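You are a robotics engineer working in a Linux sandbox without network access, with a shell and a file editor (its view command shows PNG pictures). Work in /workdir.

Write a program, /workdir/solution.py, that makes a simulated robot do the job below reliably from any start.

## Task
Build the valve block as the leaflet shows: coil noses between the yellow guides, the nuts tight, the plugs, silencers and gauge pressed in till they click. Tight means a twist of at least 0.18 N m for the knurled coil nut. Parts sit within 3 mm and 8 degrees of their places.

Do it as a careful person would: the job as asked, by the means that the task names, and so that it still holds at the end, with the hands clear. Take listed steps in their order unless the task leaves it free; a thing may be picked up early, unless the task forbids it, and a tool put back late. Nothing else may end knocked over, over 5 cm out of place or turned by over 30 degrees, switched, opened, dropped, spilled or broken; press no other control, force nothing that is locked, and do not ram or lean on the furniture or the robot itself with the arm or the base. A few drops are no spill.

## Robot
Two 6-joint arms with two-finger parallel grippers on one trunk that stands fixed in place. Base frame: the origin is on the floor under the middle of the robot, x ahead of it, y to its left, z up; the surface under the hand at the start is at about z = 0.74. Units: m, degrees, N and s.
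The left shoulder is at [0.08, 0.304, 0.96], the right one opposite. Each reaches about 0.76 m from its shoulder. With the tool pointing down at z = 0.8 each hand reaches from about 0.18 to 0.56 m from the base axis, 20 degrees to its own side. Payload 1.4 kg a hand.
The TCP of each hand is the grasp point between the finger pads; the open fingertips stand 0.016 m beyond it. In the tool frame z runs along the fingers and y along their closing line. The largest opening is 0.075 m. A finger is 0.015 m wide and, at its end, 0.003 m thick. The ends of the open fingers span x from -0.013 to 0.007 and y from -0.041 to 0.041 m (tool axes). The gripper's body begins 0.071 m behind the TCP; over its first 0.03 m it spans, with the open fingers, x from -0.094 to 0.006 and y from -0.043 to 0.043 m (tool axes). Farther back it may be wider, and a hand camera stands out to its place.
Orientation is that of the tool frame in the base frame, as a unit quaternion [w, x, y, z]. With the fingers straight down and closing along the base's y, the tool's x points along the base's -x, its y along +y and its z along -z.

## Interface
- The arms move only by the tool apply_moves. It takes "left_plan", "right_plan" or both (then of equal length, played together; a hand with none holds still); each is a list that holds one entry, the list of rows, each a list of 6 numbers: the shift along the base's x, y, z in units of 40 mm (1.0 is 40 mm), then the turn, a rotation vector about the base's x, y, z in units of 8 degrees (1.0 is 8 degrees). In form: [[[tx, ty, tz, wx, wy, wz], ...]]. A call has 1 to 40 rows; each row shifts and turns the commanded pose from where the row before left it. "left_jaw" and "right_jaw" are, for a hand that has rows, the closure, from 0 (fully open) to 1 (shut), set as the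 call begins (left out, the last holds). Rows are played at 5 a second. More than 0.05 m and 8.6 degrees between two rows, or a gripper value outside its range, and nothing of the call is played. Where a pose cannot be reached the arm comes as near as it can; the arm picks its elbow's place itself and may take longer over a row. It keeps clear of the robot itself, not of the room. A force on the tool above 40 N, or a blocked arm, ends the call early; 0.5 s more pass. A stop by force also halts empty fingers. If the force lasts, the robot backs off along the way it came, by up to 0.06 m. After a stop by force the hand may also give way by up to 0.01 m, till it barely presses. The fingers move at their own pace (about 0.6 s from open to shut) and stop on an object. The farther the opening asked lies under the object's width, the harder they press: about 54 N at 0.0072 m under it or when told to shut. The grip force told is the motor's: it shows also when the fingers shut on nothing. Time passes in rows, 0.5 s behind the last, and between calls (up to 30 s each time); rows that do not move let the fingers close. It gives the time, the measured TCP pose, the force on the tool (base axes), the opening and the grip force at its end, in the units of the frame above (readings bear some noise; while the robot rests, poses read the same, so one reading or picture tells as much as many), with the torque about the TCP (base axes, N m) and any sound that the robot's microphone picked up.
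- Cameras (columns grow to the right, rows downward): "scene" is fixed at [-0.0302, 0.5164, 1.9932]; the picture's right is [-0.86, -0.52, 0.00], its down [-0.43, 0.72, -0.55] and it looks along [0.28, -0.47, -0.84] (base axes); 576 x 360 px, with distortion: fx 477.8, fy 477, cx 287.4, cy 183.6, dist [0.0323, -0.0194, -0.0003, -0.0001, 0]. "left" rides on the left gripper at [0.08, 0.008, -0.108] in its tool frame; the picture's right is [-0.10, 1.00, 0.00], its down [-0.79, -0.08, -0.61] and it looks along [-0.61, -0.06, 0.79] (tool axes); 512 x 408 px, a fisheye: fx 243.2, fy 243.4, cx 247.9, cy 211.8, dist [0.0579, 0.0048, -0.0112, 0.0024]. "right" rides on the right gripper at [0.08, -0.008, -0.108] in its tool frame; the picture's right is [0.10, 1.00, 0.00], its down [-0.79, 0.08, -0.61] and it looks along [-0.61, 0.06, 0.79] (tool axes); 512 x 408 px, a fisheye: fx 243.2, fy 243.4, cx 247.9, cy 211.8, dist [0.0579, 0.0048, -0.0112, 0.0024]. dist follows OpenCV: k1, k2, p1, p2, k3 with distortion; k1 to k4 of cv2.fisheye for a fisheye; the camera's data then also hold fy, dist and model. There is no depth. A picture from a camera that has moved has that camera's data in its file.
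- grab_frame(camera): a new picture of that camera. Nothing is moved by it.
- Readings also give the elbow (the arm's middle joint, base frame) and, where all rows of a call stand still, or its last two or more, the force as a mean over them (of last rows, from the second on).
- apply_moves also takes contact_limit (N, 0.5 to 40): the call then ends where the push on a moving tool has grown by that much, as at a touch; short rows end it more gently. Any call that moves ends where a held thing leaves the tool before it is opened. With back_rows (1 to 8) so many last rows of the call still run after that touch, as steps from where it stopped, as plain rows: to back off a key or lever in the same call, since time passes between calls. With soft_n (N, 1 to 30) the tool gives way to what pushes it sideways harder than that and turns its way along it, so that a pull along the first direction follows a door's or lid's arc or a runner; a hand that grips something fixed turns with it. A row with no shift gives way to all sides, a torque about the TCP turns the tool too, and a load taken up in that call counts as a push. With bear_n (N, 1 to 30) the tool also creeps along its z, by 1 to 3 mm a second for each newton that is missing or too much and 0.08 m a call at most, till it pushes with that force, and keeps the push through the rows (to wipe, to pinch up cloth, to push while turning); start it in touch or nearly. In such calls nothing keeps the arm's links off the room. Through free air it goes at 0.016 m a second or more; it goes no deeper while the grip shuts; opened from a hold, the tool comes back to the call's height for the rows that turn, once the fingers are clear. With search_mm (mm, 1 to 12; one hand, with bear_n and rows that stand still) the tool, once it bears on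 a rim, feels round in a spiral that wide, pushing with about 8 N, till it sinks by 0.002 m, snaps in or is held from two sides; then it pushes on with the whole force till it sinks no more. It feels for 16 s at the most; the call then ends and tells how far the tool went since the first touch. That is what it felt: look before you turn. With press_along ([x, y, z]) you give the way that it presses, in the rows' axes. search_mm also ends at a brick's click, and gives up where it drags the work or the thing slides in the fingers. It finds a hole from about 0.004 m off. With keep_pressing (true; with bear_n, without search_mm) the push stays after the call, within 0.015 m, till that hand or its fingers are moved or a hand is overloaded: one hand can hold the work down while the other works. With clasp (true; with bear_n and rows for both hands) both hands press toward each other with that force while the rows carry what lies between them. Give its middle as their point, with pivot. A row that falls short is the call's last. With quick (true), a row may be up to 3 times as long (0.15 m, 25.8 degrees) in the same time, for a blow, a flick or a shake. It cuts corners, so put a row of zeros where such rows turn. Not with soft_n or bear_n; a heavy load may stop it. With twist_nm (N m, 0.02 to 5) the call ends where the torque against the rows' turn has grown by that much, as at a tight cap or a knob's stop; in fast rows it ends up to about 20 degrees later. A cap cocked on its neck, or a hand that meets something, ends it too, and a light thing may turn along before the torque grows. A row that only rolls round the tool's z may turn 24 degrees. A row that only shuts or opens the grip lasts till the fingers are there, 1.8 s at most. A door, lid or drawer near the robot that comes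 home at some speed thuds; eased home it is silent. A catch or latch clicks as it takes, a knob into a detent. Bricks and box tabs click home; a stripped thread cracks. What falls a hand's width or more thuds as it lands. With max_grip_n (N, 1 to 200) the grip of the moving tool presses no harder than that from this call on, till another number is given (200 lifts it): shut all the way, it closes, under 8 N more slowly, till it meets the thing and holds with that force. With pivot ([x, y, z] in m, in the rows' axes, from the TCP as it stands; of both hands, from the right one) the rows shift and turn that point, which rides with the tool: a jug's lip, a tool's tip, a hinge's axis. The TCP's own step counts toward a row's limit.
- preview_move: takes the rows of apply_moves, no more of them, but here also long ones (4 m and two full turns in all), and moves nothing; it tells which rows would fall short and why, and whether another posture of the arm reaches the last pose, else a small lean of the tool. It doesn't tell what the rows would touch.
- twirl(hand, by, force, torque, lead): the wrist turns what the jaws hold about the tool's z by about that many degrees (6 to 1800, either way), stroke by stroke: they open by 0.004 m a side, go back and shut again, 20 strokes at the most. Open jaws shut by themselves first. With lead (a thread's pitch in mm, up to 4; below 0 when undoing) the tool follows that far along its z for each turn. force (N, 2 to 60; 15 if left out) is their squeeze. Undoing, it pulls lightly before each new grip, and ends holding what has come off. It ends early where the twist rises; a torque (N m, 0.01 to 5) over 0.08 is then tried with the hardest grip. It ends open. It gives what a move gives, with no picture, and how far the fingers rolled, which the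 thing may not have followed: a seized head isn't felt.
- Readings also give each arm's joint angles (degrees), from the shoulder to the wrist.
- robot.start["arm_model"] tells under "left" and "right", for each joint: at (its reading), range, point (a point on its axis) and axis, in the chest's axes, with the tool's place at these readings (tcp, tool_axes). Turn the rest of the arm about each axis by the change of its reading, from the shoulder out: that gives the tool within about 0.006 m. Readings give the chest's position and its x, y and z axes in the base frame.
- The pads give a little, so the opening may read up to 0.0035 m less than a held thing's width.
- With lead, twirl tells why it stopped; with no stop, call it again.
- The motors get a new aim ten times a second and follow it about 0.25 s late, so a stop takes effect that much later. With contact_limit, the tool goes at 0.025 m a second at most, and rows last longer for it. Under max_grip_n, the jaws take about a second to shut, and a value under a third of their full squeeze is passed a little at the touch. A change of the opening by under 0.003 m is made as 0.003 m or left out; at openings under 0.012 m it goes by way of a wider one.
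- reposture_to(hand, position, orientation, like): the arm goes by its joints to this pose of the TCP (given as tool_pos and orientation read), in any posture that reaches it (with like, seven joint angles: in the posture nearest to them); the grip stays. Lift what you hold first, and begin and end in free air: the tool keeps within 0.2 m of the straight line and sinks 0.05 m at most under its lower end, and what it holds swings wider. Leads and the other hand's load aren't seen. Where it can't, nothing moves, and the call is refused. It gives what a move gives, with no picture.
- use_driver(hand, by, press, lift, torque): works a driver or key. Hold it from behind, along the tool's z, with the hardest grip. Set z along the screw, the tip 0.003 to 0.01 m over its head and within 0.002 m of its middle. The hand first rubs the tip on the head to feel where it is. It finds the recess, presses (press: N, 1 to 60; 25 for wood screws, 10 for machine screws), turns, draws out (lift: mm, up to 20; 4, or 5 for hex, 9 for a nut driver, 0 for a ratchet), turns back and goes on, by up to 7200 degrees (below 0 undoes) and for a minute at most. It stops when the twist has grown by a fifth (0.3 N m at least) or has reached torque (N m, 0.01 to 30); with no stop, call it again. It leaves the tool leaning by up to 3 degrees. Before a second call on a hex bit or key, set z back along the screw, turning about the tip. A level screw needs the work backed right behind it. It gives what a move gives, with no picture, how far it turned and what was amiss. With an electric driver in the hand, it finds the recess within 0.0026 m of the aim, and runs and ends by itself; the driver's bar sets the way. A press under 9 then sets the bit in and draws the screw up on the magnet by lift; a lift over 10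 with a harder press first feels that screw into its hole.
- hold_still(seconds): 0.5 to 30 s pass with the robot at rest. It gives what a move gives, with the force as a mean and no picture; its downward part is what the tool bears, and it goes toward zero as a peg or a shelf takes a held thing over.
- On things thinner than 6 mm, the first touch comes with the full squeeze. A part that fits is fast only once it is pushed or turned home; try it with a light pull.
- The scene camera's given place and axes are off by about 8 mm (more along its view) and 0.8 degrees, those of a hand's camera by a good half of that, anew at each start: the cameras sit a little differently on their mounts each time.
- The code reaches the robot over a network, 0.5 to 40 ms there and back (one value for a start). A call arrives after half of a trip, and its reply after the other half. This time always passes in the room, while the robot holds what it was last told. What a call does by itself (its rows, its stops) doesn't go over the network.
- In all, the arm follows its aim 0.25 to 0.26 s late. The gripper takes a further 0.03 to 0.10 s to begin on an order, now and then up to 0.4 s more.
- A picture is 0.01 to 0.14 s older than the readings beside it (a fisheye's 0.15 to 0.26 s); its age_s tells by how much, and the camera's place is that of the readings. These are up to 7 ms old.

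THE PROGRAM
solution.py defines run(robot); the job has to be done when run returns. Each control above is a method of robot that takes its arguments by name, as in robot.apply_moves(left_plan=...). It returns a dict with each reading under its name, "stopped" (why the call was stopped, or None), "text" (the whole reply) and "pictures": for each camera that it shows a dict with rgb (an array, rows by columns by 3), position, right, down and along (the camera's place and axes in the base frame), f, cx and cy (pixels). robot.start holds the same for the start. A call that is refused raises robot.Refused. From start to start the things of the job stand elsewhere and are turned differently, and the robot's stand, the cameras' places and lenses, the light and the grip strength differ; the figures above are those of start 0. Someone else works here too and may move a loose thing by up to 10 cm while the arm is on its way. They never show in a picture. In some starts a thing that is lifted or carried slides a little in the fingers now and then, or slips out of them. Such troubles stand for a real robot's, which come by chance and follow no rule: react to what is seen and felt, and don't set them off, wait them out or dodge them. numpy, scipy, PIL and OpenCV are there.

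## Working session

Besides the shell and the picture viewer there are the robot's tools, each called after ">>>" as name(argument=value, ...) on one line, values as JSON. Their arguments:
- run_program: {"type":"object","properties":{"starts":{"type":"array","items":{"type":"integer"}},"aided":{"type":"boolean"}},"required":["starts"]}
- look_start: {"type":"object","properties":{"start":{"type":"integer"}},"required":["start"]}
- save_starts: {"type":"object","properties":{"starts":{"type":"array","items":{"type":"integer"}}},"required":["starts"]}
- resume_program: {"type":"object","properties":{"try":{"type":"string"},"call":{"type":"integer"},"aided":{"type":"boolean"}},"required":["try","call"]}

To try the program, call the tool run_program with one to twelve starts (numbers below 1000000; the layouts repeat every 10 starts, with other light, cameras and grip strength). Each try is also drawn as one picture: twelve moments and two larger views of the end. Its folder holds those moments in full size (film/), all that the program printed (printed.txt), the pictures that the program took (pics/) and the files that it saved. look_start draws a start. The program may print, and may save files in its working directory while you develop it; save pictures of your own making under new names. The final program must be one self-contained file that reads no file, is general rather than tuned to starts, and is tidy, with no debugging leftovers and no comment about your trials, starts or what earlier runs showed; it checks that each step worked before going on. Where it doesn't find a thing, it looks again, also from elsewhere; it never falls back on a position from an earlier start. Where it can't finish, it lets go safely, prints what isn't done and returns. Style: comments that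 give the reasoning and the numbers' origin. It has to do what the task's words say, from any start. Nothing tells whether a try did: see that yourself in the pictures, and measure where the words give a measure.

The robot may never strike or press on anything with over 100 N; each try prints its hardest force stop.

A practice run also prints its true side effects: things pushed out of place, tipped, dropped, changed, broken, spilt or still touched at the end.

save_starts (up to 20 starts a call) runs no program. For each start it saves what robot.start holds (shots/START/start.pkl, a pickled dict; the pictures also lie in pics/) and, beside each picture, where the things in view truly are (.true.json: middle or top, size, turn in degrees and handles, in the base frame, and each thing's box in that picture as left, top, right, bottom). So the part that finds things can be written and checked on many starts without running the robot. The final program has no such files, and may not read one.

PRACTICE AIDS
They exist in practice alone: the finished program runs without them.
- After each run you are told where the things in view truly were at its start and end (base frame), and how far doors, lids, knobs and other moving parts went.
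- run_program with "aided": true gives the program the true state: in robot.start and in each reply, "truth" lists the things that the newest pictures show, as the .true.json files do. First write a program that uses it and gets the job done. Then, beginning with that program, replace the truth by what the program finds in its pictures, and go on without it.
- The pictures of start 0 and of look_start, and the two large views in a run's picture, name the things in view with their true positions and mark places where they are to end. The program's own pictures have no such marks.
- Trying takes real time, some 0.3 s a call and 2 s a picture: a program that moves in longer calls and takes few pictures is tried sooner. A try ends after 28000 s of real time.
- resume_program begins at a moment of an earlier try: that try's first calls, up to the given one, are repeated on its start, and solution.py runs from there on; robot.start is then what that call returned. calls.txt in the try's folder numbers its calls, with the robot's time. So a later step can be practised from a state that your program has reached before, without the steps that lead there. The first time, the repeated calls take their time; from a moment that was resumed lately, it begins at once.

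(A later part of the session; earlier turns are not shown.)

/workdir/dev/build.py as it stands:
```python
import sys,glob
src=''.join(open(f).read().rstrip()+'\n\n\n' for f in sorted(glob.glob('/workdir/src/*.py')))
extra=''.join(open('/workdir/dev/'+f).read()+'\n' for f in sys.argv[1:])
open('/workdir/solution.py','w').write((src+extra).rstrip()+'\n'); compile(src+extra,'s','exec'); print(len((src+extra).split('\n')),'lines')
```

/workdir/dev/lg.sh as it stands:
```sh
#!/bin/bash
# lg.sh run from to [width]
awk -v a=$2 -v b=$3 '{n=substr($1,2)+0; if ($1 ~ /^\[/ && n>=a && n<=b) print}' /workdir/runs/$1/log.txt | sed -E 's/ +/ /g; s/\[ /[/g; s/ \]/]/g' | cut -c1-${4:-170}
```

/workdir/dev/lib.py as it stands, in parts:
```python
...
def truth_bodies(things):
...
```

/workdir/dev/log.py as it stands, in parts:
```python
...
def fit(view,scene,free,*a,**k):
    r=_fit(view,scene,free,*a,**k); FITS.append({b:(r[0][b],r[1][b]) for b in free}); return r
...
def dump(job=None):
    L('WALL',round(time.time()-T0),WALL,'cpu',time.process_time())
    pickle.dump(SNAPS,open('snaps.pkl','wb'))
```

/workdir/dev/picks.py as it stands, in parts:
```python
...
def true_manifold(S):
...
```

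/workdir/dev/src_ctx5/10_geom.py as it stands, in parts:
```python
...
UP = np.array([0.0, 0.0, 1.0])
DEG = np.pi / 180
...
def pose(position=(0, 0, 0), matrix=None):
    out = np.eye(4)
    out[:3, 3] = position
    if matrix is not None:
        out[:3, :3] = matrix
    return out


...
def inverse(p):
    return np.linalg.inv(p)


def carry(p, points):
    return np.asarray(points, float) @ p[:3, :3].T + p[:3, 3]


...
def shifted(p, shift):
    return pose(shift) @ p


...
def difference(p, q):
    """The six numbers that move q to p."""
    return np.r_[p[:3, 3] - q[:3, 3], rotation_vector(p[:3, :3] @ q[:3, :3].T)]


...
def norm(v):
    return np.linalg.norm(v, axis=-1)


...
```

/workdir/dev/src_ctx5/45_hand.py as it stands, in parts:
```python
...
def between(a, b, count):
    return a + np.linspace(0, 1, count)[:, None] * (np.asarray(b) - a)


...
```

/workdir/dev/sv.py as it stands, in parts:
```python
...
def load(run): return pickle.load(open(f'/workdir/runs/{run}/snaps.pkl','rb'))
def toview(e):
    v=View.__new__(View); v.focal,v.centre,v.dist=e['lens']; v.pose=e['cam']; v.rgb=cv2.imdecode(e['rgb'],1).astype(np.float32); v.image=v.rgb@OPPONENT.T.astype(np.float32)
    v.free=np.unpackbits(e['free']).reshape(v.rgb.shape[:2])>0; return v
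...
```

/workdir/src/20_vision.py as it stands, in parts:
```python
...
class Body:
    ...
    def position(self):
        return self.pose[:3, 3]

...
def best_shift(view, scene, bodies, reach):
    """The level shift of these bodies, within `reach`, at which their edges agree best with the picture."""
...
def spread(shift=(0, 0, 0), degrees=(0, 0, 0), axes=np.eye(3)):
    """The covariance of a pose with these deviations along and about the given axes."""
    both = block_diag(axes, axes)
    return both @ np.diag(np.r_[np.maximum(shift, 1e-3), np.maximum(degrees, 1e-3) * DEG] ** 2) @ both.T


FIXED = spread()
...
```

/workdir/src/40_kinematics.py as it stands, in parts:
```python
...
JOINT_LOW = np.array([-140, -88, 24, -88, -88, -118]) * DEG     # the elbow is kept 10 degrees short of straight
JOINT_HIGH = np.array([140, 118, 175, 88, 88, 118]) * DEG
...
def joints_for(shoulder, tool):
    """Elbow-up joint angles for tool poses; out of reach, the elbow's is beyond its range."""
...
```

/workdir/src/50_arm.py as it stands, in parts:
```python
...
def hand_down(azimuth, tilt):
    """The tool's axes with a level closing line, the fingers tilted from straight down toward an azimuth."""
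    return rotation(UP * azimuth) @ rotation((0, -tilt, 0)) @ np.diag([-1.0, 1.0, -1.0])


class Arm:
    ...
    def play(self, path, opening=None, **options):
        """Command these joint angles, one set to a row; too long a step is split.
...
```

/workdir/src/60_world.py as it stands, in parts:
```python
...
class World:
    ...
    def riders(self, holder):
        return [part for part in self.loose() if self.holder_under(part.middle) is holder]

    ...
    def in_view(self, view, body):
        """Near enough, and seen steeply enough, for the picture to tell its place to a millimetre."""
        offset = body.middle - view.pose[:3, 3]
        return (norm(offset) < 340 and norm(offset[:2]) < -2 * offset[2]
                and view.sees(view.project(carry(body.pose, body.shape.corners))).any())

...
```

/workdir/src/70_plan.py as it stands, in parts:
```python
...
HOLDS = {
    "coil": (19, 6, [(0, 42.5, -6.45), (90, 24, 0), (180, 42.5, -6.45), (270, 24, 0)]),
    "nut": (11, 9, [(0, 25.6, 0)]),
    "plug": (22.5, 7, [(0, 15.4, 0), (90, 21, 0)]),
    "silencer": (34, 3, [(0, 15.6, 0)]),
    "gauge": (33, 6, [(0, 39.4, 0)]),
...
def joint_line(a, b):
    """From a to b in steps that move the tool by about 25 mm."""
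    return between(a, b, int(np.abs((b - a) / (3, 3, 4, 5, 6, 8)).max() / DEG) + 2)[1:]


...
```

View /workdir/dev/m.png

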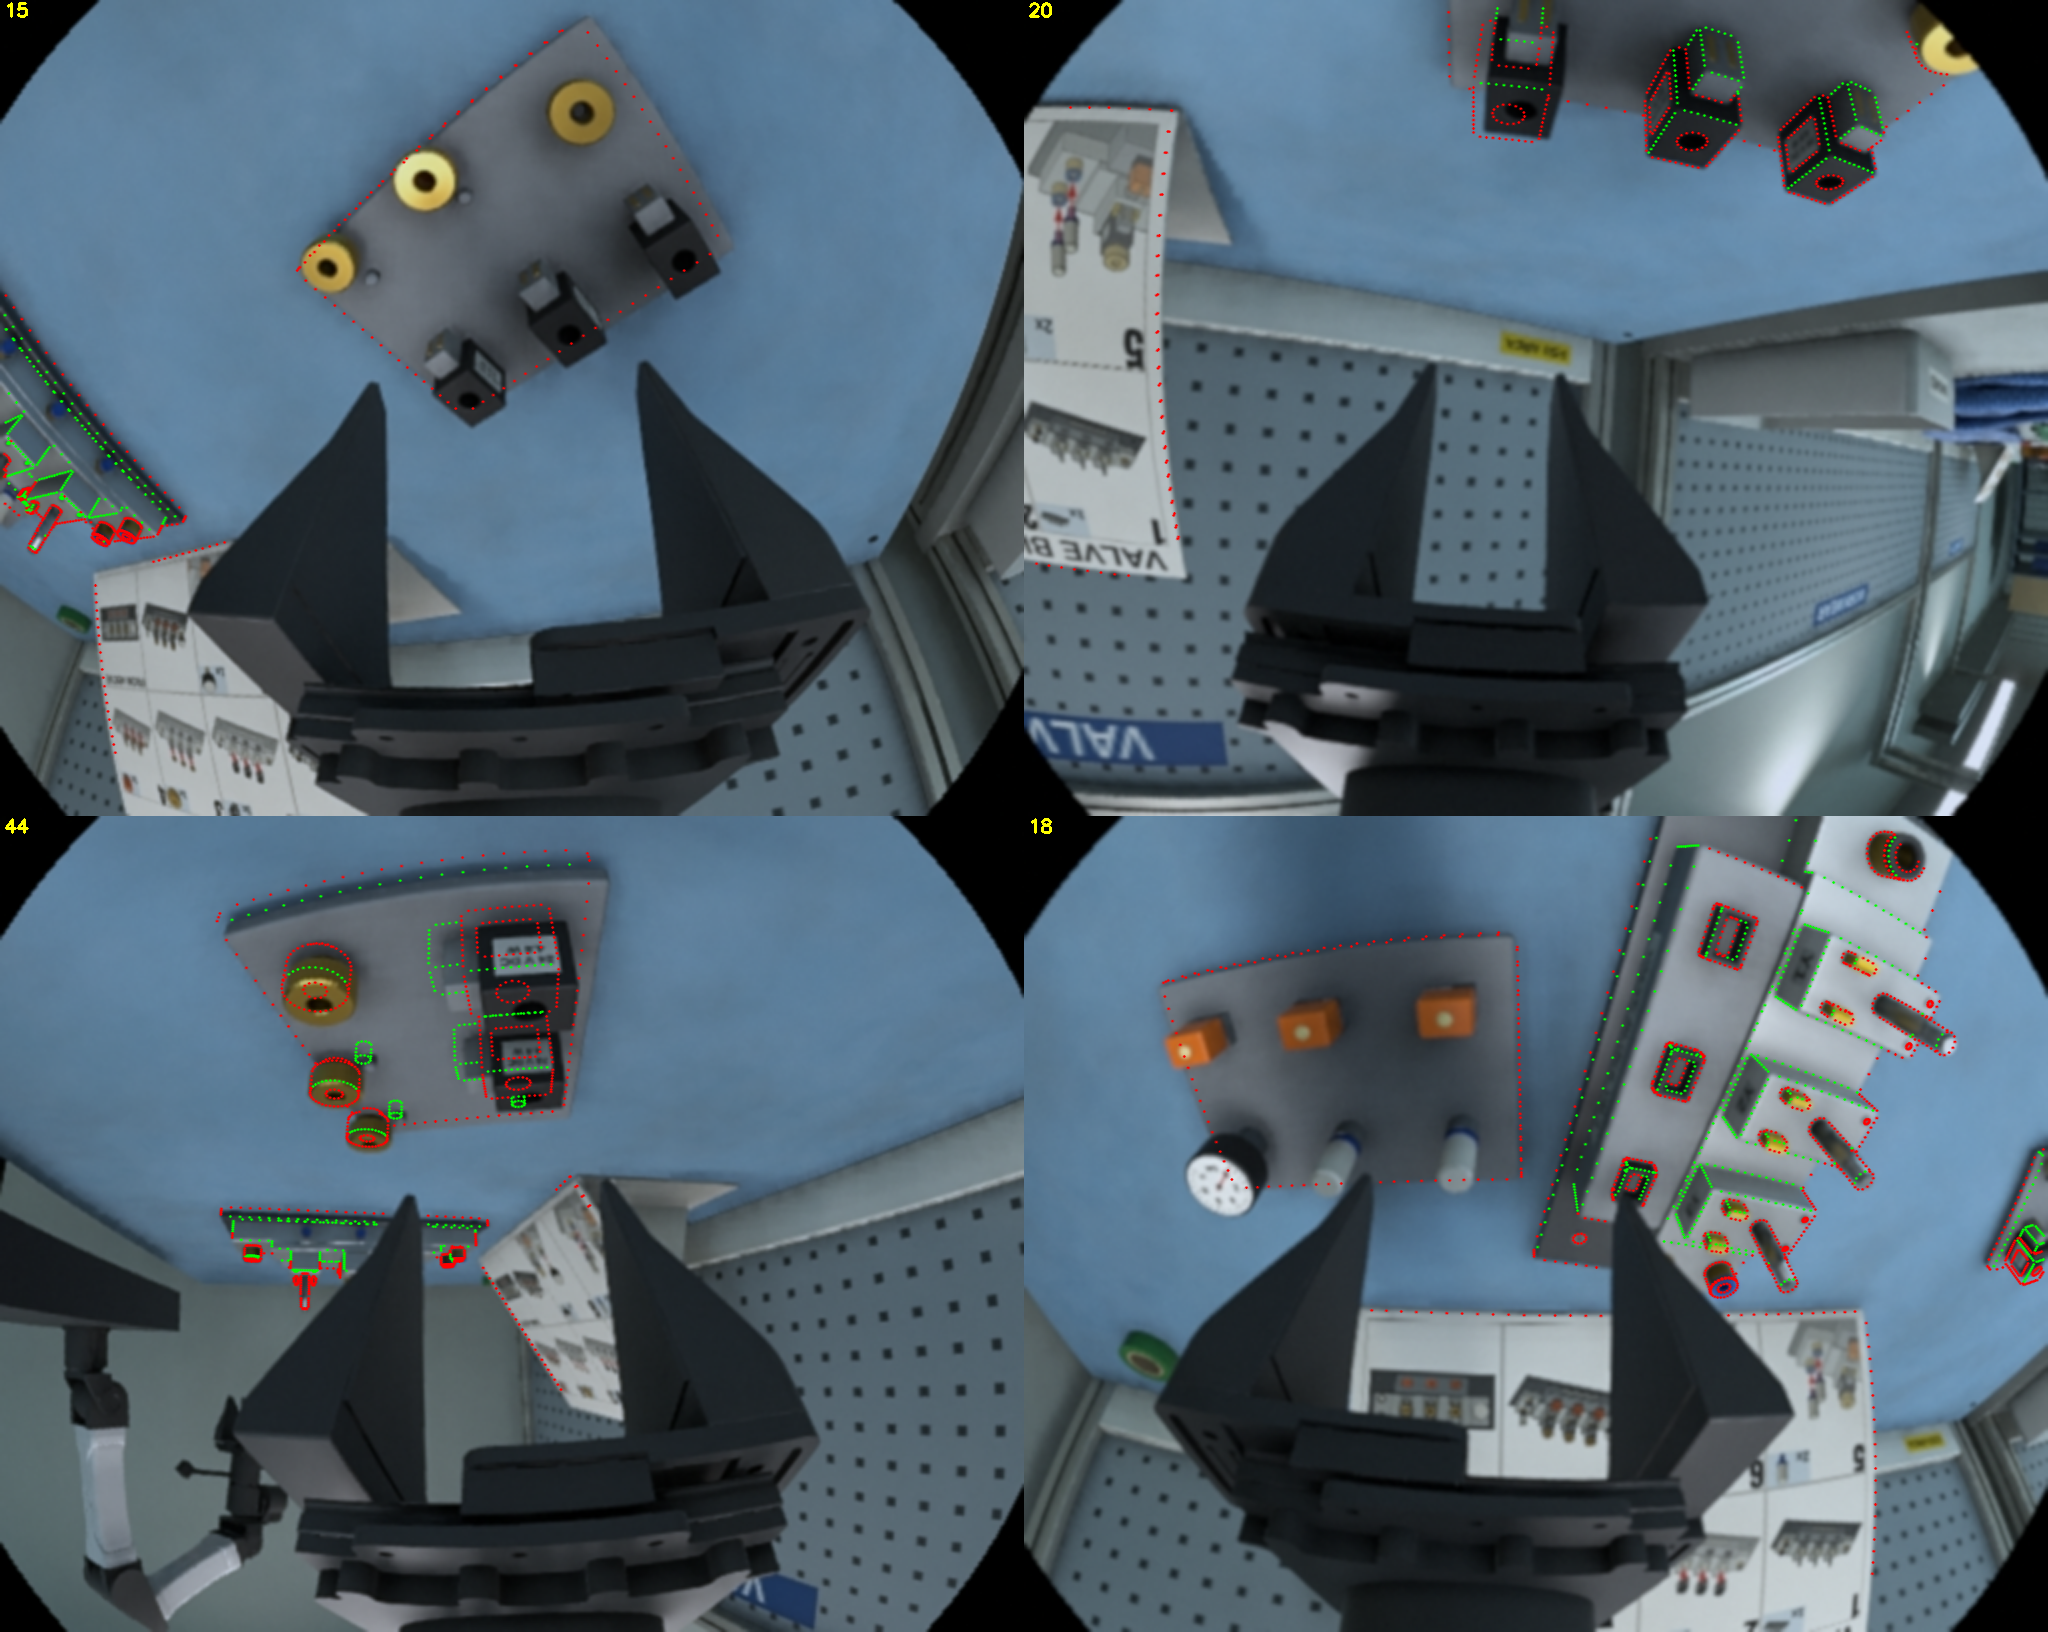

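```bash
cd /workdir/dev; cat > t35.py <<'E'
from picks import *
def true_scene(e,S,M):
    """bodies at their true places, in the run's world frame"""
    C=e['bodies'][0][1]@inverse(M); B=truth_bodies(e['truth']); out=[]
    for b in B:
        b.pose=C@b.pose
        if b.name=='manifold': b.pose=e['bodies'][0][1]
        if b.name in HOLDS and norm(b.position[:2]-e['bodies'][0][1][:2,3])<160: continue
        out.append(b)
    return out
if __name__=='__main__':
  for run in sys.argv[1:]:
    S=load(run); M,res,n=true_manifold(S); print(run,n,end=': '); k=0
    for e in S:
        if any(b[2]=='held' for b in e['bodies']): continue
        v=toview(e); B=true_scene(e,S,M); W=World(); H=[b for b in B if 'holder' in b.name and W.in_view(v,b) and norm(b.position[:2]-v.pose[:2,3])<200]
        if not H: continue
        h=H[0]; W.holders=H; W.parts=[b for b in B if b.name in HOLDS]; R=W.riders(h); best=(0,)
        for dz in(0,6,-6,12,-12):
            v.pose=shifted(e['cam'],UP*dz); v.pose=shifted(v.pose,-best_shift(v,B,[h,*R],16)); keep=[b.pose for b in R]
            sh,c,_=fit(v,B,{h:FIXED}|{b:spread((.5,.5,.3),(.5,.5,1)) for b in R},spread([8]*3,[1]*3),(6,4,3,2,1.5,1.5))
            for b,p in zip(R,keep): b.pose=p
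            best=max(best,(sum(sh[b]*c[b] for b in sh)/sum(c.values()),v.pose,sh[h]),key=lambda x:x[0])
            if best[0]>.7: break
        d=difference(e['cam'],best[1]); at=carry(e['cam']@inverse(best[1]),h.position)-h.position
        print(f"{e['n']}{e['side'][0]} s{best[0]:.2f} at({at[0]:.0f},{at[1]:.0f},{at[2]:.1f}) r({d[3]/DEG:.1f},{d[4]/DEG:.1f})",end='; '); k+=1
        if k>=9: break
    print()
E
export OMP_NUM_THREADS=1; (python3 t35.py 013_start12 013_start10 013_start16 013_start18 013_start19 >/tmp/a.txt 2>&1 &) ; python3 t35.py 013_start11 013_start13 013_start14 013_start15 013_start17; sleep 15; cat /tmp/a.txt
```

```text
013_start11 5: 15r s0.73 at(-2,-1,2.3) r(0.2,0.9); 18l s0.84 at(0,1,1.2) r(-0.2,0.1); 20l s0.81 at(-1,4,1.5) r(0.1,0.2); 22l s0.80 at(1,4,-0.0) r(0.1,-0.1); 24l s0.75 at(1,4,0.0) r(0.0,-0.3); 56l s0.79 at(2,2,0.7) r(0.3,0.0); 58l s0.76 at(2,2,-0.1) r(0.1,-0.1); 60l s0.71 at(2,2,0.2) r(-0.1,-0.0); 90l s0.85 at(2,3,0.2) r(-0.2,-0.1); 
013_start13 9: 15r s0.73 at(-1,-1,1.9) r(0.1,0.8); 18l s0.84 at(0,1,0.6) r(-0.2,0.3); 20l s0.82 at(0,0,0.4) r(-0.2,0.3); 22l s0.78 at(0,0,0.1) r(-0.1,-0.1); 24l s0.72 at(1,-0,0.0) r(-0.1,-0.2); 60l s0.80 at(1,0,0.6) r(-0.2,-0.1); 62l s0.69 at(1,-0,0.2) r(0.1,-0.0); 64l s0.66 at(0,-0,0.5) r(0.2,0.1); 99l s0.85 at(1,-0,0.2) r(-0.1,-0.1); 
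013_start14 9: 15r s0.84 at(-0,-1,0.8) r(0.3,0.5); 18l s0.76 at(-1,1,0.8) r(0.0,0.8); 20l s0.83 at(-2,0,0.9) r(0.0,1.1); 22l s0.84 at(0,0,-0.0) r(0.0,0.1); 24l s0.75 at(-0,1,-0.0) r(-0.0,-0.1); 42l s0.85 at(-2,2,0.6) r(-0.2,0.3); 44l s0.71 at(-2,1,0.4) r(-0.0,0.4); 46l s0.66 at(-3,1,0.5) r(0.1,0.1); 63l s0.72 at(-1,2,-0.2) r(-0.2,0.1); 
013_start15 9: 15r s0.77 at(1,-1,-0.3) r(0.4,0.3); 18l s0.84 at(-3,2,2.4) r(0.1,1.2); 20l s0.86 at(-2,2,0.5) r(-0.3,0.1); 22l s0.74 at(-2,1,0.4) r(-0.1,0.3); 42l s0.92 at(-1,0,0.3) r(0.0,0.3); 44l s0.81 at(-1,1,0.1) r(0.1,0.1); 46l s0.66 at(-2,1,0.2) r(0.2,-0.1); 64l s0.76 at(-1,1,0.5) r(-0.0,0.7); 66l s0.69 at(-1,1,0.4) r(0.0,0.6); 
013_start17 9: 15r s0.78 at(-0,-1,-0.2) r(0.5,0.4); 17r s0.76 at(0,-2,-1.0) r(0.3,0.3); 19r s0.84 at(-1,-1,-0.2) r(0.2,0.2); 22l s0.83 at(-2,3,7.5) r(0.4,0.8); 24l s0.83 at(-2,1,5.2) r(0.1,1.1); 26l s0.80 at(1,-1,1.4) r(-0.0,0.3); 49l s0.81 at(1,2,1.5) r(-0.1,0.3); 51l s0.75 at(1,3,0.5) r(0.1,0.2); 53l s0.74 at(1,3,0.5) r(0.3,0.3); 
013_start12 0: 15l s0.81 at(-2,6,8.2) r(0.6,1.0); 18r s0.62 at(3,-2,1.1) r(-0.7,0.3); 20r s0.88 at(-3,4,0.2) r(0.0,0.1); 22r s0.78 at(-3,4,0.2) r(0.1,0.2); 44l s0.79 at(1,7,7.8) r(0.9,0.2); 
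013_start10 2: 15l s0.81 at(-0,3,0.5) r(-0.3,0.3); 18r s0.75 at(-1,-1,1.1) r(0.1,0.5); 20r s0.83 at(1,0,0.9) r(-0.2,0.2); 22r s0.81 at(1,0,0.3) r(-0.2,-0.0); 24r s0.76 at(1,0,0.2) r(-0.0,-0.2); 43r s0.88 at(1,2,0.3) r(-0.2,0.1); 45r s0.70 at(0,2,0.6) r(-0.1,0.3); 47r s0.65 at(-0,2,0.7) r(-0.1,0.2); 64r s0.86 at(-1,5,0.5) r(0.3,-0.3); 
013_start16 9: 15l s0.81 at(0,3,2.2) r(0.1,0.8); 18r s0.73 at(-2,-1,2.1) r(0.4,0.7); 20r s0.83 at(5,1,3.2) r(0.3,0.2); 42l s0.85 at(2,3,0.5) r(0.1,0.2); 44l s0.80 at(2,1,0.1) r(-0.0,0.2); 46l s0.76 at(2,1,0.0) r(0.1,0.1); 78r s0.78 at(-4,1,5.0) r(0.3,0.3); 81l s0.88 at(1,-1,0.4) r(-0.3,-0.1); 83l s0.72 at(0,-1,0.2) r(-0.1,0.1); 
013_start18 9: 15l s0.81 at(3,3,2.1) r(-0.1,0.7); 18r s0.67 at(-1,0,0.6) r(0.7,0.5); 20r s0.85 at(3,1,0.8) r(0.4,0.2); 22r s0.77 at(3,1,0.3) r(0.3,0.2); 24r s0.71 at(3,1,0.2) r(0.2,0.1); 41r s0.88 at(-0,5,1.2) r(0.5,0.1); 43r s0.74 at(-0,4,0.4) r(0.3,0.2); 45r s0.70 at(-1,4,0.6) r(0.2,0.2); 66r s0.79 at(1,1,0.8) r(0.2,-0.1); 
013_start19 9: 15l s0.80 at(-0,2,1.8) r(0.1,0.3); 18r s0.81 at(1,-1,0.9) r(-0.4,0.3); 20r s0.83 at(1,3,1.0) r(0.1,-0.1); 42l s0.77 at(1,2,1.0) r(0.2,0.4); 44l s0.75 at(1,1,0.1) r(0.1,0.2); 46l s0.71 at(1,1,-0.3) r(0.1,0.2); 76r s0.89 at(1,-0,-0.9) r(0.2,-0.1); 79l s0.71 at(0,1,1.1) r(0.0,0.4); 81l s0.68 at(-0,1,0.6) r(0.3,0.2); 
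```

```bash
cd /workdir; grep -n "] take " runs/013_start11/log.txt | tail -4 | cut -c1-90; dev/lg.sh 013_start11 560 587 170 | cut -c1-170 | tail -42
```

```text
651:[523 1138] take right plug w21 tilt40 [ 436. -177.  750.]
686:[547 1194] take left plug w15.4 tilt30 [ 420. -118.  750.]
733:[582 1273] take right plug w15.4 tilt0 [ 447. -235.  750.]
738:[585 1288] take right plug w21 tilt25 [ 488. -115.  750.]
[560 1222] insert left [562. 109. 781.]
[560 1222] carry_to left [562. 109. 781.] 22.3 0
[561 1227] play l 22 foot [0.2 -1.8 26.4] lean [-0.2 0.4] yaw 0.2 F [-0.6 -0.2 0.6] w 15.2
[562 1227] look ma0.71/626 seen 1 sh0.77 foot [-1.1 0.1 28.5] lean [-1.7 0.6] yaw 0.2 ERR [0.4 0.4 0.5] tilt 2 TRUE [-2. -0.2 28.] yaw -180 grip [7.9 -0.1 23.5]
[563 1229] play l 8 foot [0.8 1. 10.5] lean [-0.7 0.] yaw 0.3 F [2.1 -0.5 0.3] w 15.2
[564 1229] look ma0.68/581 seen 1 sh0.67 foot [0.5 0.8 10.8] lean [1.5 0.2] yaw 0.2 ERR [0.8 0.3 1.8] tilt 1 TRUE [0.1 0.5 9.] yaw -180 grip [7.5 0.1 22.8]
[565 1231] play l 2 foot [-0.7 -1.7 16.1] lean [0.8 0.2] yaw -0.3 F [-3.1 1. -0.4] w 15.2
[566 1232] play l 2 foot [0.7 -0.3 8.8] lean [0.1 -0.3] yaw -0.1 F [-2. 0.7 -0.1] w 15.2
[567 1232] play l 2 foot [-0. 0.1 8.9] lean [-0.1 -0.] yaw -0.2 F [1.3 -0.3 0.] w 15.2
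[568 1233] play l 2 foot [0.6 0.9 8.9] lean [-0.1 -0.3] yaw 0.2 F [2. 0. -0.3] w 15.2
[568 1233] press [561. 114. 810.] 20
[569 1237] play l 15 foot [0.4 0.9 8.6] lean [-0.2 -0.2] yaw 0.3 F [1. -0.2 3.1] w 15.2
[570 1239] play l 4 foot [0.7 0.6 11.8] lean [-0.1 -0.2] yaw 0.1 F [-2.2 0.5 -0.7] w 15.2
[571 1239] look ma0.72/594 seen 1 sh0.76 foot [2.3 -0.2 11.3] lean [-1.6 -0.1] yaw 0.3 ERR [0.9 0.4 1.3] tilt 3 TRUE [1. -0.6 10.] yaw -180 grip [7.8 0. 23.2]
[572 1240] play l 2 foot [0.4 -1. 9.] lean [-0.5 0.2] yaw -0.1 F [2.3 -1.4 0.2] w 15.2
[573 1241] play l 2 foot [-0. -0.8 9.5] lean [0. 0.5] yaw -0.1 F [3.7 -1. 0.6] w 15.2
[574 1242] play l 2 foot [-0.6 0.1 14.9] lean [0.2 -0.] yaw -0.1 F [2.1 -1.4 -1.] w 15.2
[575 1243] play l 2 foot [0.1 0.6 13.1] lean [0.2 -0.] yaw -0.1 F [1.7 0. -0.5] w 15.2
[575 1243] press [561. 114. 810.] 20
[576 1247] play l 17 foot [-1.1 0.5 6.6] lean [0. -0.1] yaw 0.2 F [-0.4 1.2 3.] w 15.2
[576 1247] feel_in 20 4
[577 1265] TEXT apply_moves the left tool went since the first touch: [-0.0001, 0.0005, -0.0027]
[578 1266] press [561. 114. 809.] 20
[579 1270] TEXT apply_moves heard: snap
[579 1270] play l 14 foot [0.3 -0.2 0.2] lean [0.7 -0.4] yaw 1.5 F [-2.1 1.1 0.7] w 15.2
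[579 1270] let_go left placed
[580 1271] play l 1 foot [0.6 -0.5 1.] lean [0.7 -0.4] yaw 1.5 F [-1.9 0.9 -0.1] w 27.1
[581 1273] play l 7 tool [559.9 115.3 834.] F [0.4 0.4 -0.2] w 27.1
[582 1273] look ma0.70/500 seen 0 sh-1.00 tool [559.5 115.1 833.8] ERR [0.8 -0.1 1.] tilt 1 TRUE [-0. -0.5 -0.] yaw -179 
[582 1273] MEASURE plug 0.1 sh 0.97 ERR [0. 0.5 0.1] tilt 1 TRUE [-0. -0.5 -0.] yaw -179
[582 1273] fit_part plug [556. 167. 781.]
[582 1273] fetch plug [556. 167. 781.]
[582 1273] take right plug w15.4 tilt0 [447. -235. 750.]
[582 1273] park left
[583 1282] play l 28 tool [217.8 519.5 989.6] F [0.9 0.3 0.4] w 27.1
[584 1288] play r 15 tool [444.9 -237.5 852.1] F [-1.3 -0.2 0.2] w 26.2
[585 1288] look fi0.08/329 ma0.15/92 seen 1 sh0.00 tool [444.9 -237.5 852.1] ERR [-112.4 52.7 -7.] tilt 23 
[585 1288] take right plug w21 tilt25 [488. -115. 750.]
[586 1296] play r 9 tool [489.6 -119.4 852.3] F [-0.7 -0.3 -0.1] w 32.1
[587 1296] look fi0.01/335 ma0.18/517 seen 0 sh0.67 tool [489.6 -119.4 852.3] ERR [2.7 -1.4 -7.] tilt 23 
[587 1296] TROUBLE no grip brings a plug to its place
[587 1296] recover
```

```bash
cd /workdir; dev/lg.sh 013_start17 610 655 150 | cut -c1-150 | grep -v "fit_part\|fetch"
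```

```text
[610 1200] look fi0.62/436 ma0.60/376 seen 4 sh0.92 tool [529.9 -79.2 849.4] ERR [1. 0.6 0.1] tilt 0 
[611 1202] play l 9 tool [530.2 -81.2 811.5] F [1.2 -0.3 0.3] w 33.1
[612 1202] look pl0.83/75 pl0.79/75 si0.90/83 si0.87/76 ma0.63/364 fi0.69/473 seen 4 sh0.83 tool [532.2 -79.6 811.8] ERR [-0.1 0.4 0.2] tilt 0 
[613 1205] play l 7 tool [530.3 -81.2 784.] F [0.7 0.1 1.3] w 33.1
[614 1205] look pl0.55/62 pl0.73/75 si0.88/83 si0.91/33 ma0.68/337 fi0.64/414 seen 4 sh0.55 tool [530.3 -81.5 784.1] ERR [-0.2 0.3 0.4] tilt 0 
[615 1206] play l 2 tool [529.3 -79.5 777.4] F [-3.7 3.7 2.] w 33.1
[616 1207] play l 2 tool [529.8 -81.6 775.2] F [1.1 -1. -0.5] w 33.1
[617 1208] play l 2 tool [529. -80.5 774.3] F [1.5 -2.5 -0.7] w 33.1
[618 1209] play l 2 tool [527.6 -79.7 774.6] F [-0.9 2.2 -0.4] w 33.1
[619 1210] play l 1 tool [528.2 -79.7 775.1] F [5.7 -5. 0.5] w 21.5
[620 1212] play l 8 tool [522.8 -74.3 781.9] F [2.1 -2.7 -4.2] w 21.5
[621 1213] play l 5 tool [521.6 -74.3 774.3] F [0.1 -0.6 1.5] w 21.5
[621 1213] let_go left loose
[622 1214] play l 1 tool [518.8 -71.1 769.8] F [2.1 -2.2 -0.7] w 33.5
[623 1216] play l 7 tool [515.2 -68. 797.4] F [0. -0.8 -0.7] w 33.5
[623 1216] TROUBLE the plug is caught
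[623 1216] recover
[624 1217] play l 1 tool [513. -66.3 794.1] F [-4.1 3.5 -1.1] w 44.5
[625 1219] play l 6 tool [509.5 -62.9 816.5] F [-0.1 1. -1.3] w 44.5
[625 1219] take left plug w21 tilt30 [524. -73. 745.]
[626 1229] play l 6 tool [520. -71. 844.3] F [-2.4 2.4 0.1] w 32.5
[627 1229] look fi0.69/430 ma0.60/454 seen 3 sh0.29 tool [518.8 -72.2 843.9] ERR [6.4 -11.4 -0.] tilt 0 
[628 1232] play l 8 tool [521.2 -73.9 806.3] F [-0.9 -0.5 0.] w 32.5
[629 1232] look pl0.79/62 pl0.80/75 si0.92/83 si1.00/63 ma0.57/431 fi0.67/451 seen 4 sh0.85 tool [520.4 -74.3 806.1] ERR [0.2 0.3 0.2] tilt 0 
[630 1234] play l 6 tool [521. -74.7 781.4] F [-1.9 1.6 0.3] w 32.5
[631 1234] look pl0.63/62 pl0.79/75 si0.83/83 si0.96/24 ma0.58/382 fi0.62/408 seen 4 sh0.63 tool [520.6 -74.9 781.7] ERR [0.7 0.2 0.5] tilt 0 
[632 1236] play l 2 tool [519.6 -74.4 777.] F [3.3 -1.4 0.1] w 32.5
[633 1237] play l 2 tool [519.6 -74.2 776.6] F [-1.9 1.3 0.3] w 32.5
[634 1238] play l 2 tool [520.4 -73.8 776.8] F [-2. 2.7 -0.3] w 32.5
[635 1239] play l 2 tool [521.8 -74.9 777.3] F [0.3 -0.4 0.] w 32.5
[636 1240] play l 1 tool [521.1 -75.3 777.5] F [4.6 -4.1 0.5] w 21.1
[637 1242] play l 8 tool [517.2 -72. 794.9] F [-0.9 0.3 -0.7] w 21.1
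[637 1242] insert left [584. 157. 781.]
[637 1242] carry_to left [584. 157. 781.] 22.3 0
[638 1247] play l 22 foot [0.8 -1.8 23.9] lean [0.3 0.2] yaw 0.2 F [1.7 -0.3 0.5] w 21.1
[639 1247] look ma0.77/1037 seen 1 sh0.83 foot [1.2 -1.4 24.3] lean [0.3 1.2] yaw 0.1 ERR [-0.9 0.3 0.3] tilt 0 TRUE [2.2 -1.5 24.] yaw 0 grip [8.8 -0
[640 1249] play l 7 foot [2.1 -1.2 13.2] lean [0.3 0.4] yaw 0.2 F [1.5 -1. -0.2] w 21.1
[641 1249] look ma0.76/993 seen 1 sh0.74 foot [2.1 -0.7 13.2] lean [0.3 0.2] yaw 0.2 ERR [-0.2 -0.2 0.2] tilt 1 TRUE [2.4 -0.5 13.] yaw 0 grip [8.8 0.
[642 1250] play l 2 foot [3.4 -2.4 8.4] lean [-0.7 0.2] yaw 0.2 F [-8.6 0.8 0.3] w 21.1
[643 1251] play l 2 foot [3.2 -1.4 8.9] lean [-0.4 0.1] yaw -0.0 F [-4.1 0.6 0.3] w 21.1
[644 1252] play l 2 foot [3.2 -1.4 9.1] lean [-0.4 0.1] yaw -0.0 F [-3.4 0. 0.4] w 21.1
[645 1253] play l 2 foot [3.1 -1.4 9.1] lean [-0.4 0.1] yaw -0.0 F [-3.6 0. 0.7] w 21.1
[645 1253] press [583. 162. 813.] 20
[646 1257] play l 16 foot [4.4 -1.3 7.3] lean [-0.7 -0.2] yaw -0.1 F [-2.8 0.3 0.2] w 21.1
[647 1259] play l 5 foot [4. -1.1 9.5] lean [-0.6 -0.3] yaw -0.0 F [-1.1 -0.1 -0.4] w 21.1
[648 1259] look ma0.74/981 seen 1 sh0.72 foot [3.5 -1.9 9.4] lean [-0.6 0.3] yaw 0.1 ERR [-0.6 1.1 0.4] tilt 1 TRUE [3.9 -2.9 9.] yaw 0 grip [8.9 0.1 
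[649 1260] play l 2 foot [3.1 -2. 9.6] lean [-0.5 0.3] yaw 0.1 F [-2.1 1.1 -0.2] w 21.1
[650 1261] play l 2 foot [2.5 -1.1 10.] lean [-0.4 0.3] yaw -0.1 F [-1.3 0. -0.4] w 21.1
[651 1262] play l 2 foot [-0.7 0.6 12.] lean [0.2 0.1] yaw -0.2 F [-1.5 -0.4 0.7] w 21.1
[652 1263] play l 2 foot [0.4 0.2 7.9] lean [-0.1 -0.2] yaw 0.1 F [2.6 -1. 1.1] w 21.1
[652 1263] press [582. 162. 813.] 20
[653 1266] TEXT apply_moves heard: snap
[653 1266] play l 15 foot [0.4 0.2 -0.1] lean [0.5 -0.2] yaw -0.1 F [5. -1. -0.4] w 21.1
[653 1266] let_go left placed
[654 1267] play l 1 foot [5. -2.2 -6.2] lean [-0.1 -0.] yaw -0.0 F [3.6 -0.1 -0.7] w 33.0
[655 1269] play l 7 tool [573.8 164.8 829.4] F [-0.4 -0.3 -2.1] w 33.0
```

```bash
cd /workdir; head -c 600 runs/013_start17/calls.txt; cat > dev/x9.py <<'E'
import pickle
def run(robot):
    rng=np.random.default_rng(1); out=[]
    for side in('left','right'):
        arm=Arm(robot,side); home=arm.q; n=0
        while n<22:
            p=np.array([rng.uniform(330,620),-arm.mirror*rng.uniform(-120,330),rng.uniform(880,900)])
            az=np.arctan2(*(p-arm.shoulder)[1::-1])+rng.uniform(-50,50)*DEG
            q=joints_for(arm.shoulder,pose(p,hand_down(az,rng.uniform(-10,55)*DEG)))
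            if np.minimum(q-JOINT_LOW,JOINT_HIGH-q).min()<3*DEG or (n%2 and q[2]>60*DEG): continue
            n+=1
            sg=rng.choice([-1,1],6)
            for k,s in enumerate((1,-1)):
                a=q+s*sg*2*DEG; path=[*(joint_line(arm.aim,a) if k==0 else [a]),a,a,*between(a,q,4)[1:],q]
                arm.play(path); out.append((side,n,s*sg,arm.aim,arm.q,arm.force))
            if n%3==0:
                for _ in range(2): arm.play([arm.q]); out.append((side,n,0*sg,arm.aim,arm.q,arm.force))
        arm.play(joint_line(arm.aim,joints_for(arm.shoulder,pose((250,-arm.mirror*400,980),hand_down(0,0.2)))))
    pickle.dump(out,open('out.pkl','wb'))
E
python3 dev/build.py x9.py
```

```text
1 0.8 s reposture_to
2 1.5 s reposture_to
3 5.3 s apply_moves
4 5.3 s grab_frame
5 7.8 s apply_moves
6 7.8 s grab_frame
7 10.8 s apply_moves
8 10.8 s grab_frame
9 13.8 s apply_moves
10 20.6 s apply_moves
11 20.6 s grab_frame
12 23.5 s apply_moves
13 34.7 s apply_moves
14 38.9 s apply_moves
15 38.9 s grab_frame
16 47.2 s apply_moves
17 47.2 s grab_frame
18 51.4 s apply_moves
19 51.4 s grab_frame
20 58.1 s apply_moves
21 63.1 s apply_moves
22 63.1 s grab_frame
23 74.9 s apply_moves
24 74.9 s grab_frame
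25 79.0 s apply_moves
26 79.0 s grab_frame
27 81.7 s apply_moves
28 81.7 s grab_frame
29 83.9 1954 lines
```

>>> run_program(starts=[17,11,14], aided=true)

```text
start 17: the program ran to its end; ended at 319 s after 120 calls; force stops 0; side effects: none; picture: runs/014_start17/film.png
truly, at the start (base frame, m): valve manifold middle [0.585, 0.125, 0.791], turned -167.0 degrees; solenoid coil middle [0.599, 0.459, 0.765], turned -114.0 degrees; solenoid coil middle [0.575, 0.404, 0.765], turned -114.0 degrees; solenoid coil middle [0.55, 0.35, 0.765], turned -114.0 degrees; knurled coil nut middle [0.523, 0.483, 0.758], turned -18.0 degrees; knurled coil nut middle [0.514, 0.431, 0.758], turned -114.0 degrees; knurled coil nut middle [0.49, 0.376, 0.758], turned -114.0 degrees; indicator plug middle [0.522, -0.077, 0.764], turned -118.0 degrees; indicator plug middle [0.493, -0.13, 0.764], turned -118.0 degrees; indicator plug middle [0.465, -0.183, 0.764], turned -118.0 degrees; silencer middle [0.58, -0.109, 0.773], turned -118.0 degrees; silencer middle [0.558, -0.177, 0.773], turned -102.0 degrees; pressure gauge middle [0.523, -0.214, 0.771], turned -118.0 degrees; solenoid holder middle [0.547, 0.417, 0.749], turned -114.0 degrees; fittings holder middle [0.525, -0.147, 0.752], turned -118.0 degrees
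truly, at the end (base frame, m): valve manifold middle [0.585, 0.125, 0.791], turned -167.0 degrees; solenoid coil middle [0.599, 0.459, 0.765], turned -114.0 degrees; solenoid coil middle [0.575, 0.404, 0.765], turned -114.0 degrees; solenoid coil middle [0.55, 0.35, 0.765], turned -114.0 degrees; knurled coil nut middle [0.523, 0.483, 0.758], turned -18.0 degrees; knurled coil nut middle [0.514, 0.431, 0.758], turned -114.0 degrees; knurled coil nut middle [0.49, 0.376, 0.758], turned -114.0 degrees; indicator plug middle [0.522, -0.077, 0.764], turned -118.0 degrees; indicator plug middle [0.493, -0.13, 0.764], turned -118.0 degrees; indicator plug middle [0.465, -0.183, 0.764], turned -118.0 degrees; silencer middle [0.58, -0.109, 0.773], turned -118.0 degrees; silencer middle [0.558, -0.177, 0.773], turned -102.0 degrees; pressure gauge middle [0.523, -0.214, 0.771], turned -118.0 degrees; solenoid holder middle [0.547, 0.417, 0.749], turned -114.0 degrees; fittings holder middle [0.525, -0.147, 0.752], turned -118.0 degrees

start 11: the program ran to its end; ended at 321 s after 120 calls; force stops 0; side effects: none; picture: runs/014_start11/film.png
truly, at the start (base frame, m): valve manifold middle [0.53, 0.104, 0.791], turned 99.0 degrees; solenoid coil middle [0.598, 0.462, 0.765], turned -70.0 degrees; solenoid coil middle [0.618, 0.406, 0.765], turned -70.0 degrees; solenoid coil middle [0.639, 0.349, 0.765], turned -70.0 degrees; knurled coil nut middle [0.541, 0.462, 0.758], turned -47.0 degrees; knurled coil nut middle [0.556, 0.383, 0.758], turned -70.0 degrees; knurled coil nut middle [0.577, 0.327, 0.758], turned -70.0 degrees; indicator plug middle [0.435, -0.125, 0.764], turned -74.0 degrees; indicator plug middle [0.452, -0.182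, 0.764], turned -74.0 degrees; indicator plug middle [0.469, -0.24, 0.764], turned -74.0 degrees; silencer middle [0.498, -0.106, 0.773], turned -74.0 degrees; silencer middle [0.515, -0.163, 0.773], turned -74.0 degrees; pressure gauge middle [0.532, -0.221, 0.771], turned -74.0 degrees; fittings holder middle [0.486, -0.172, 0.752], turned -74.0 degrees; solenoid holder middle [0.59, 0.396, 0.749], turned -70.0 degrees
truly, at the end (base frame, m): valve manifold middle [0.53, 0.104, 0.791], turned 99.0 degrees; solenoid coil middle [0.598, 0.462, 0.765], turned -70.0 degrees; solenoid coil middle [0.618, 0.406, 0.765], turned -70.0 degrees; solenoid coil middle [0.639, 0.349, 0.765], turned -70.0 degrees; knurled coil nut middle [0.541, 0.462, 0.758], turned -47.0 degrees; knurled coil nut middle [0.556, 0.383, 0.758], turned -70.0 degrees; knurled coil nut middle [0.577, 0.327, 0.758], turned -70.0 degrees; indicator plug middle [0.435, -0.125, 0.764], turned -74.0 degrees; indicator plug middle [0.452, -0.182, 0.764], turned -74.0 degrees; indicator plug middle [0.469, -0.24, 0.764], turned -74.0 degrees; silencer middle [0.498, -0.106, 0.773], turned -74.0 degrees; silencer middle [0.515, -0.163, 0.773], turned -74.0 degrees; pressure gauge middle [0.532, -0.221, 0.771], turned -74.0 degrees; fittings holder middle [0.486, -0.172, 0.752], turned -74.0 degrees; solenoid holder middle [0.59, 0.396, 0.749], turned -70.0 degrees

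start 14: the program ran to its end; ended at 318 s after 120 calls; force stops 0; side effects: none; picture: runs/014_start14/film.png
truly, at the start (base frame, m): valve manifold middle [0.546, -0.014, 0.791], turned -127.0 degrees; solenoid coil middle [0.544, 0.328, 0.765], turned -158.0 degrees; solenoid coil middle [0.523, 0.284, 0.765], turned -122.0 degrees; solenoid coil middle [0.491, 0.233, 0.765], turned -122.0 degrees; knurled coil nut middle [0.499, 0.369, 0.758], turned -122.0 degrees; knurled coil nut middle [0.448, 0.321, 0.758], turned 79.0 degrees; knurled coil nut middle [0.435, 0.268, 0.758], turned -122.0 degrees; indicator plug middle [0.561, -0.243, 0.764], turned -99.0 degrees; indicator plug middle [0.552, -0.302, 0.764], turned -99.0 degrees; indicator plug middle [0.543, -0.361, 0.764], turned -99.0 degrees; silencer middle [0.627, -0.253, 0.773], turned -99.0 degrees; silencer middle [0.617, -0.313, 0.773], turned -99.0 degrees; pressure gauge middle [0.608, -0.372, 0.771], turned -99.0 degrees; solenoid holder middle [0.498, 0.299, 0.749], turned -122.0 degrees
truly, at the end (base frame, m): valve manifold middle [0.546, -0.014, 0.791], turned -127.0 degrees; solenoid coil middle [0.544, 0.328, 0.765], turned -158.0 degrees; solenoid coil middle [0.523, 0.284, 0.765], turned -122.0 degrees; solenoid coil middle [0.491, 0.233, 0.765], turned -122.0 degrees; knurled coil nut middle [0.499, 0.369, 0.758], turned -122.0 degrees; knurled coil nut middle [0.448, 0.321, 0.758], turned 79.0 degrees; knurled coil nut middle [0.435, 0.268, 0.758], turned -122.0 degrees; indicator plug middle [0.561, -0.243, 0.764], turned -99.0 degrees; indicator plug middle [0.552, -0.302, 0.764], turned -99.0 degrees; indicator plug middle [0.543, -0.361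, 0.764], turned -99.0 degrees; silencer middle [0.627, -0.253, 0.773], turned -99.0 degrees; silencer middle [0.617, -0.313, 0.773], turned -99.0 degrees; pressure gauge middle [0.608, -0.372, 0.771], turned -99.0 degrees; solenoid holder middle [0.498, 0.299, 0.749], turned -122.0 degrees; fittings holder middle [0.588, -0.308, 0.752], turned -99.0 degrees
```

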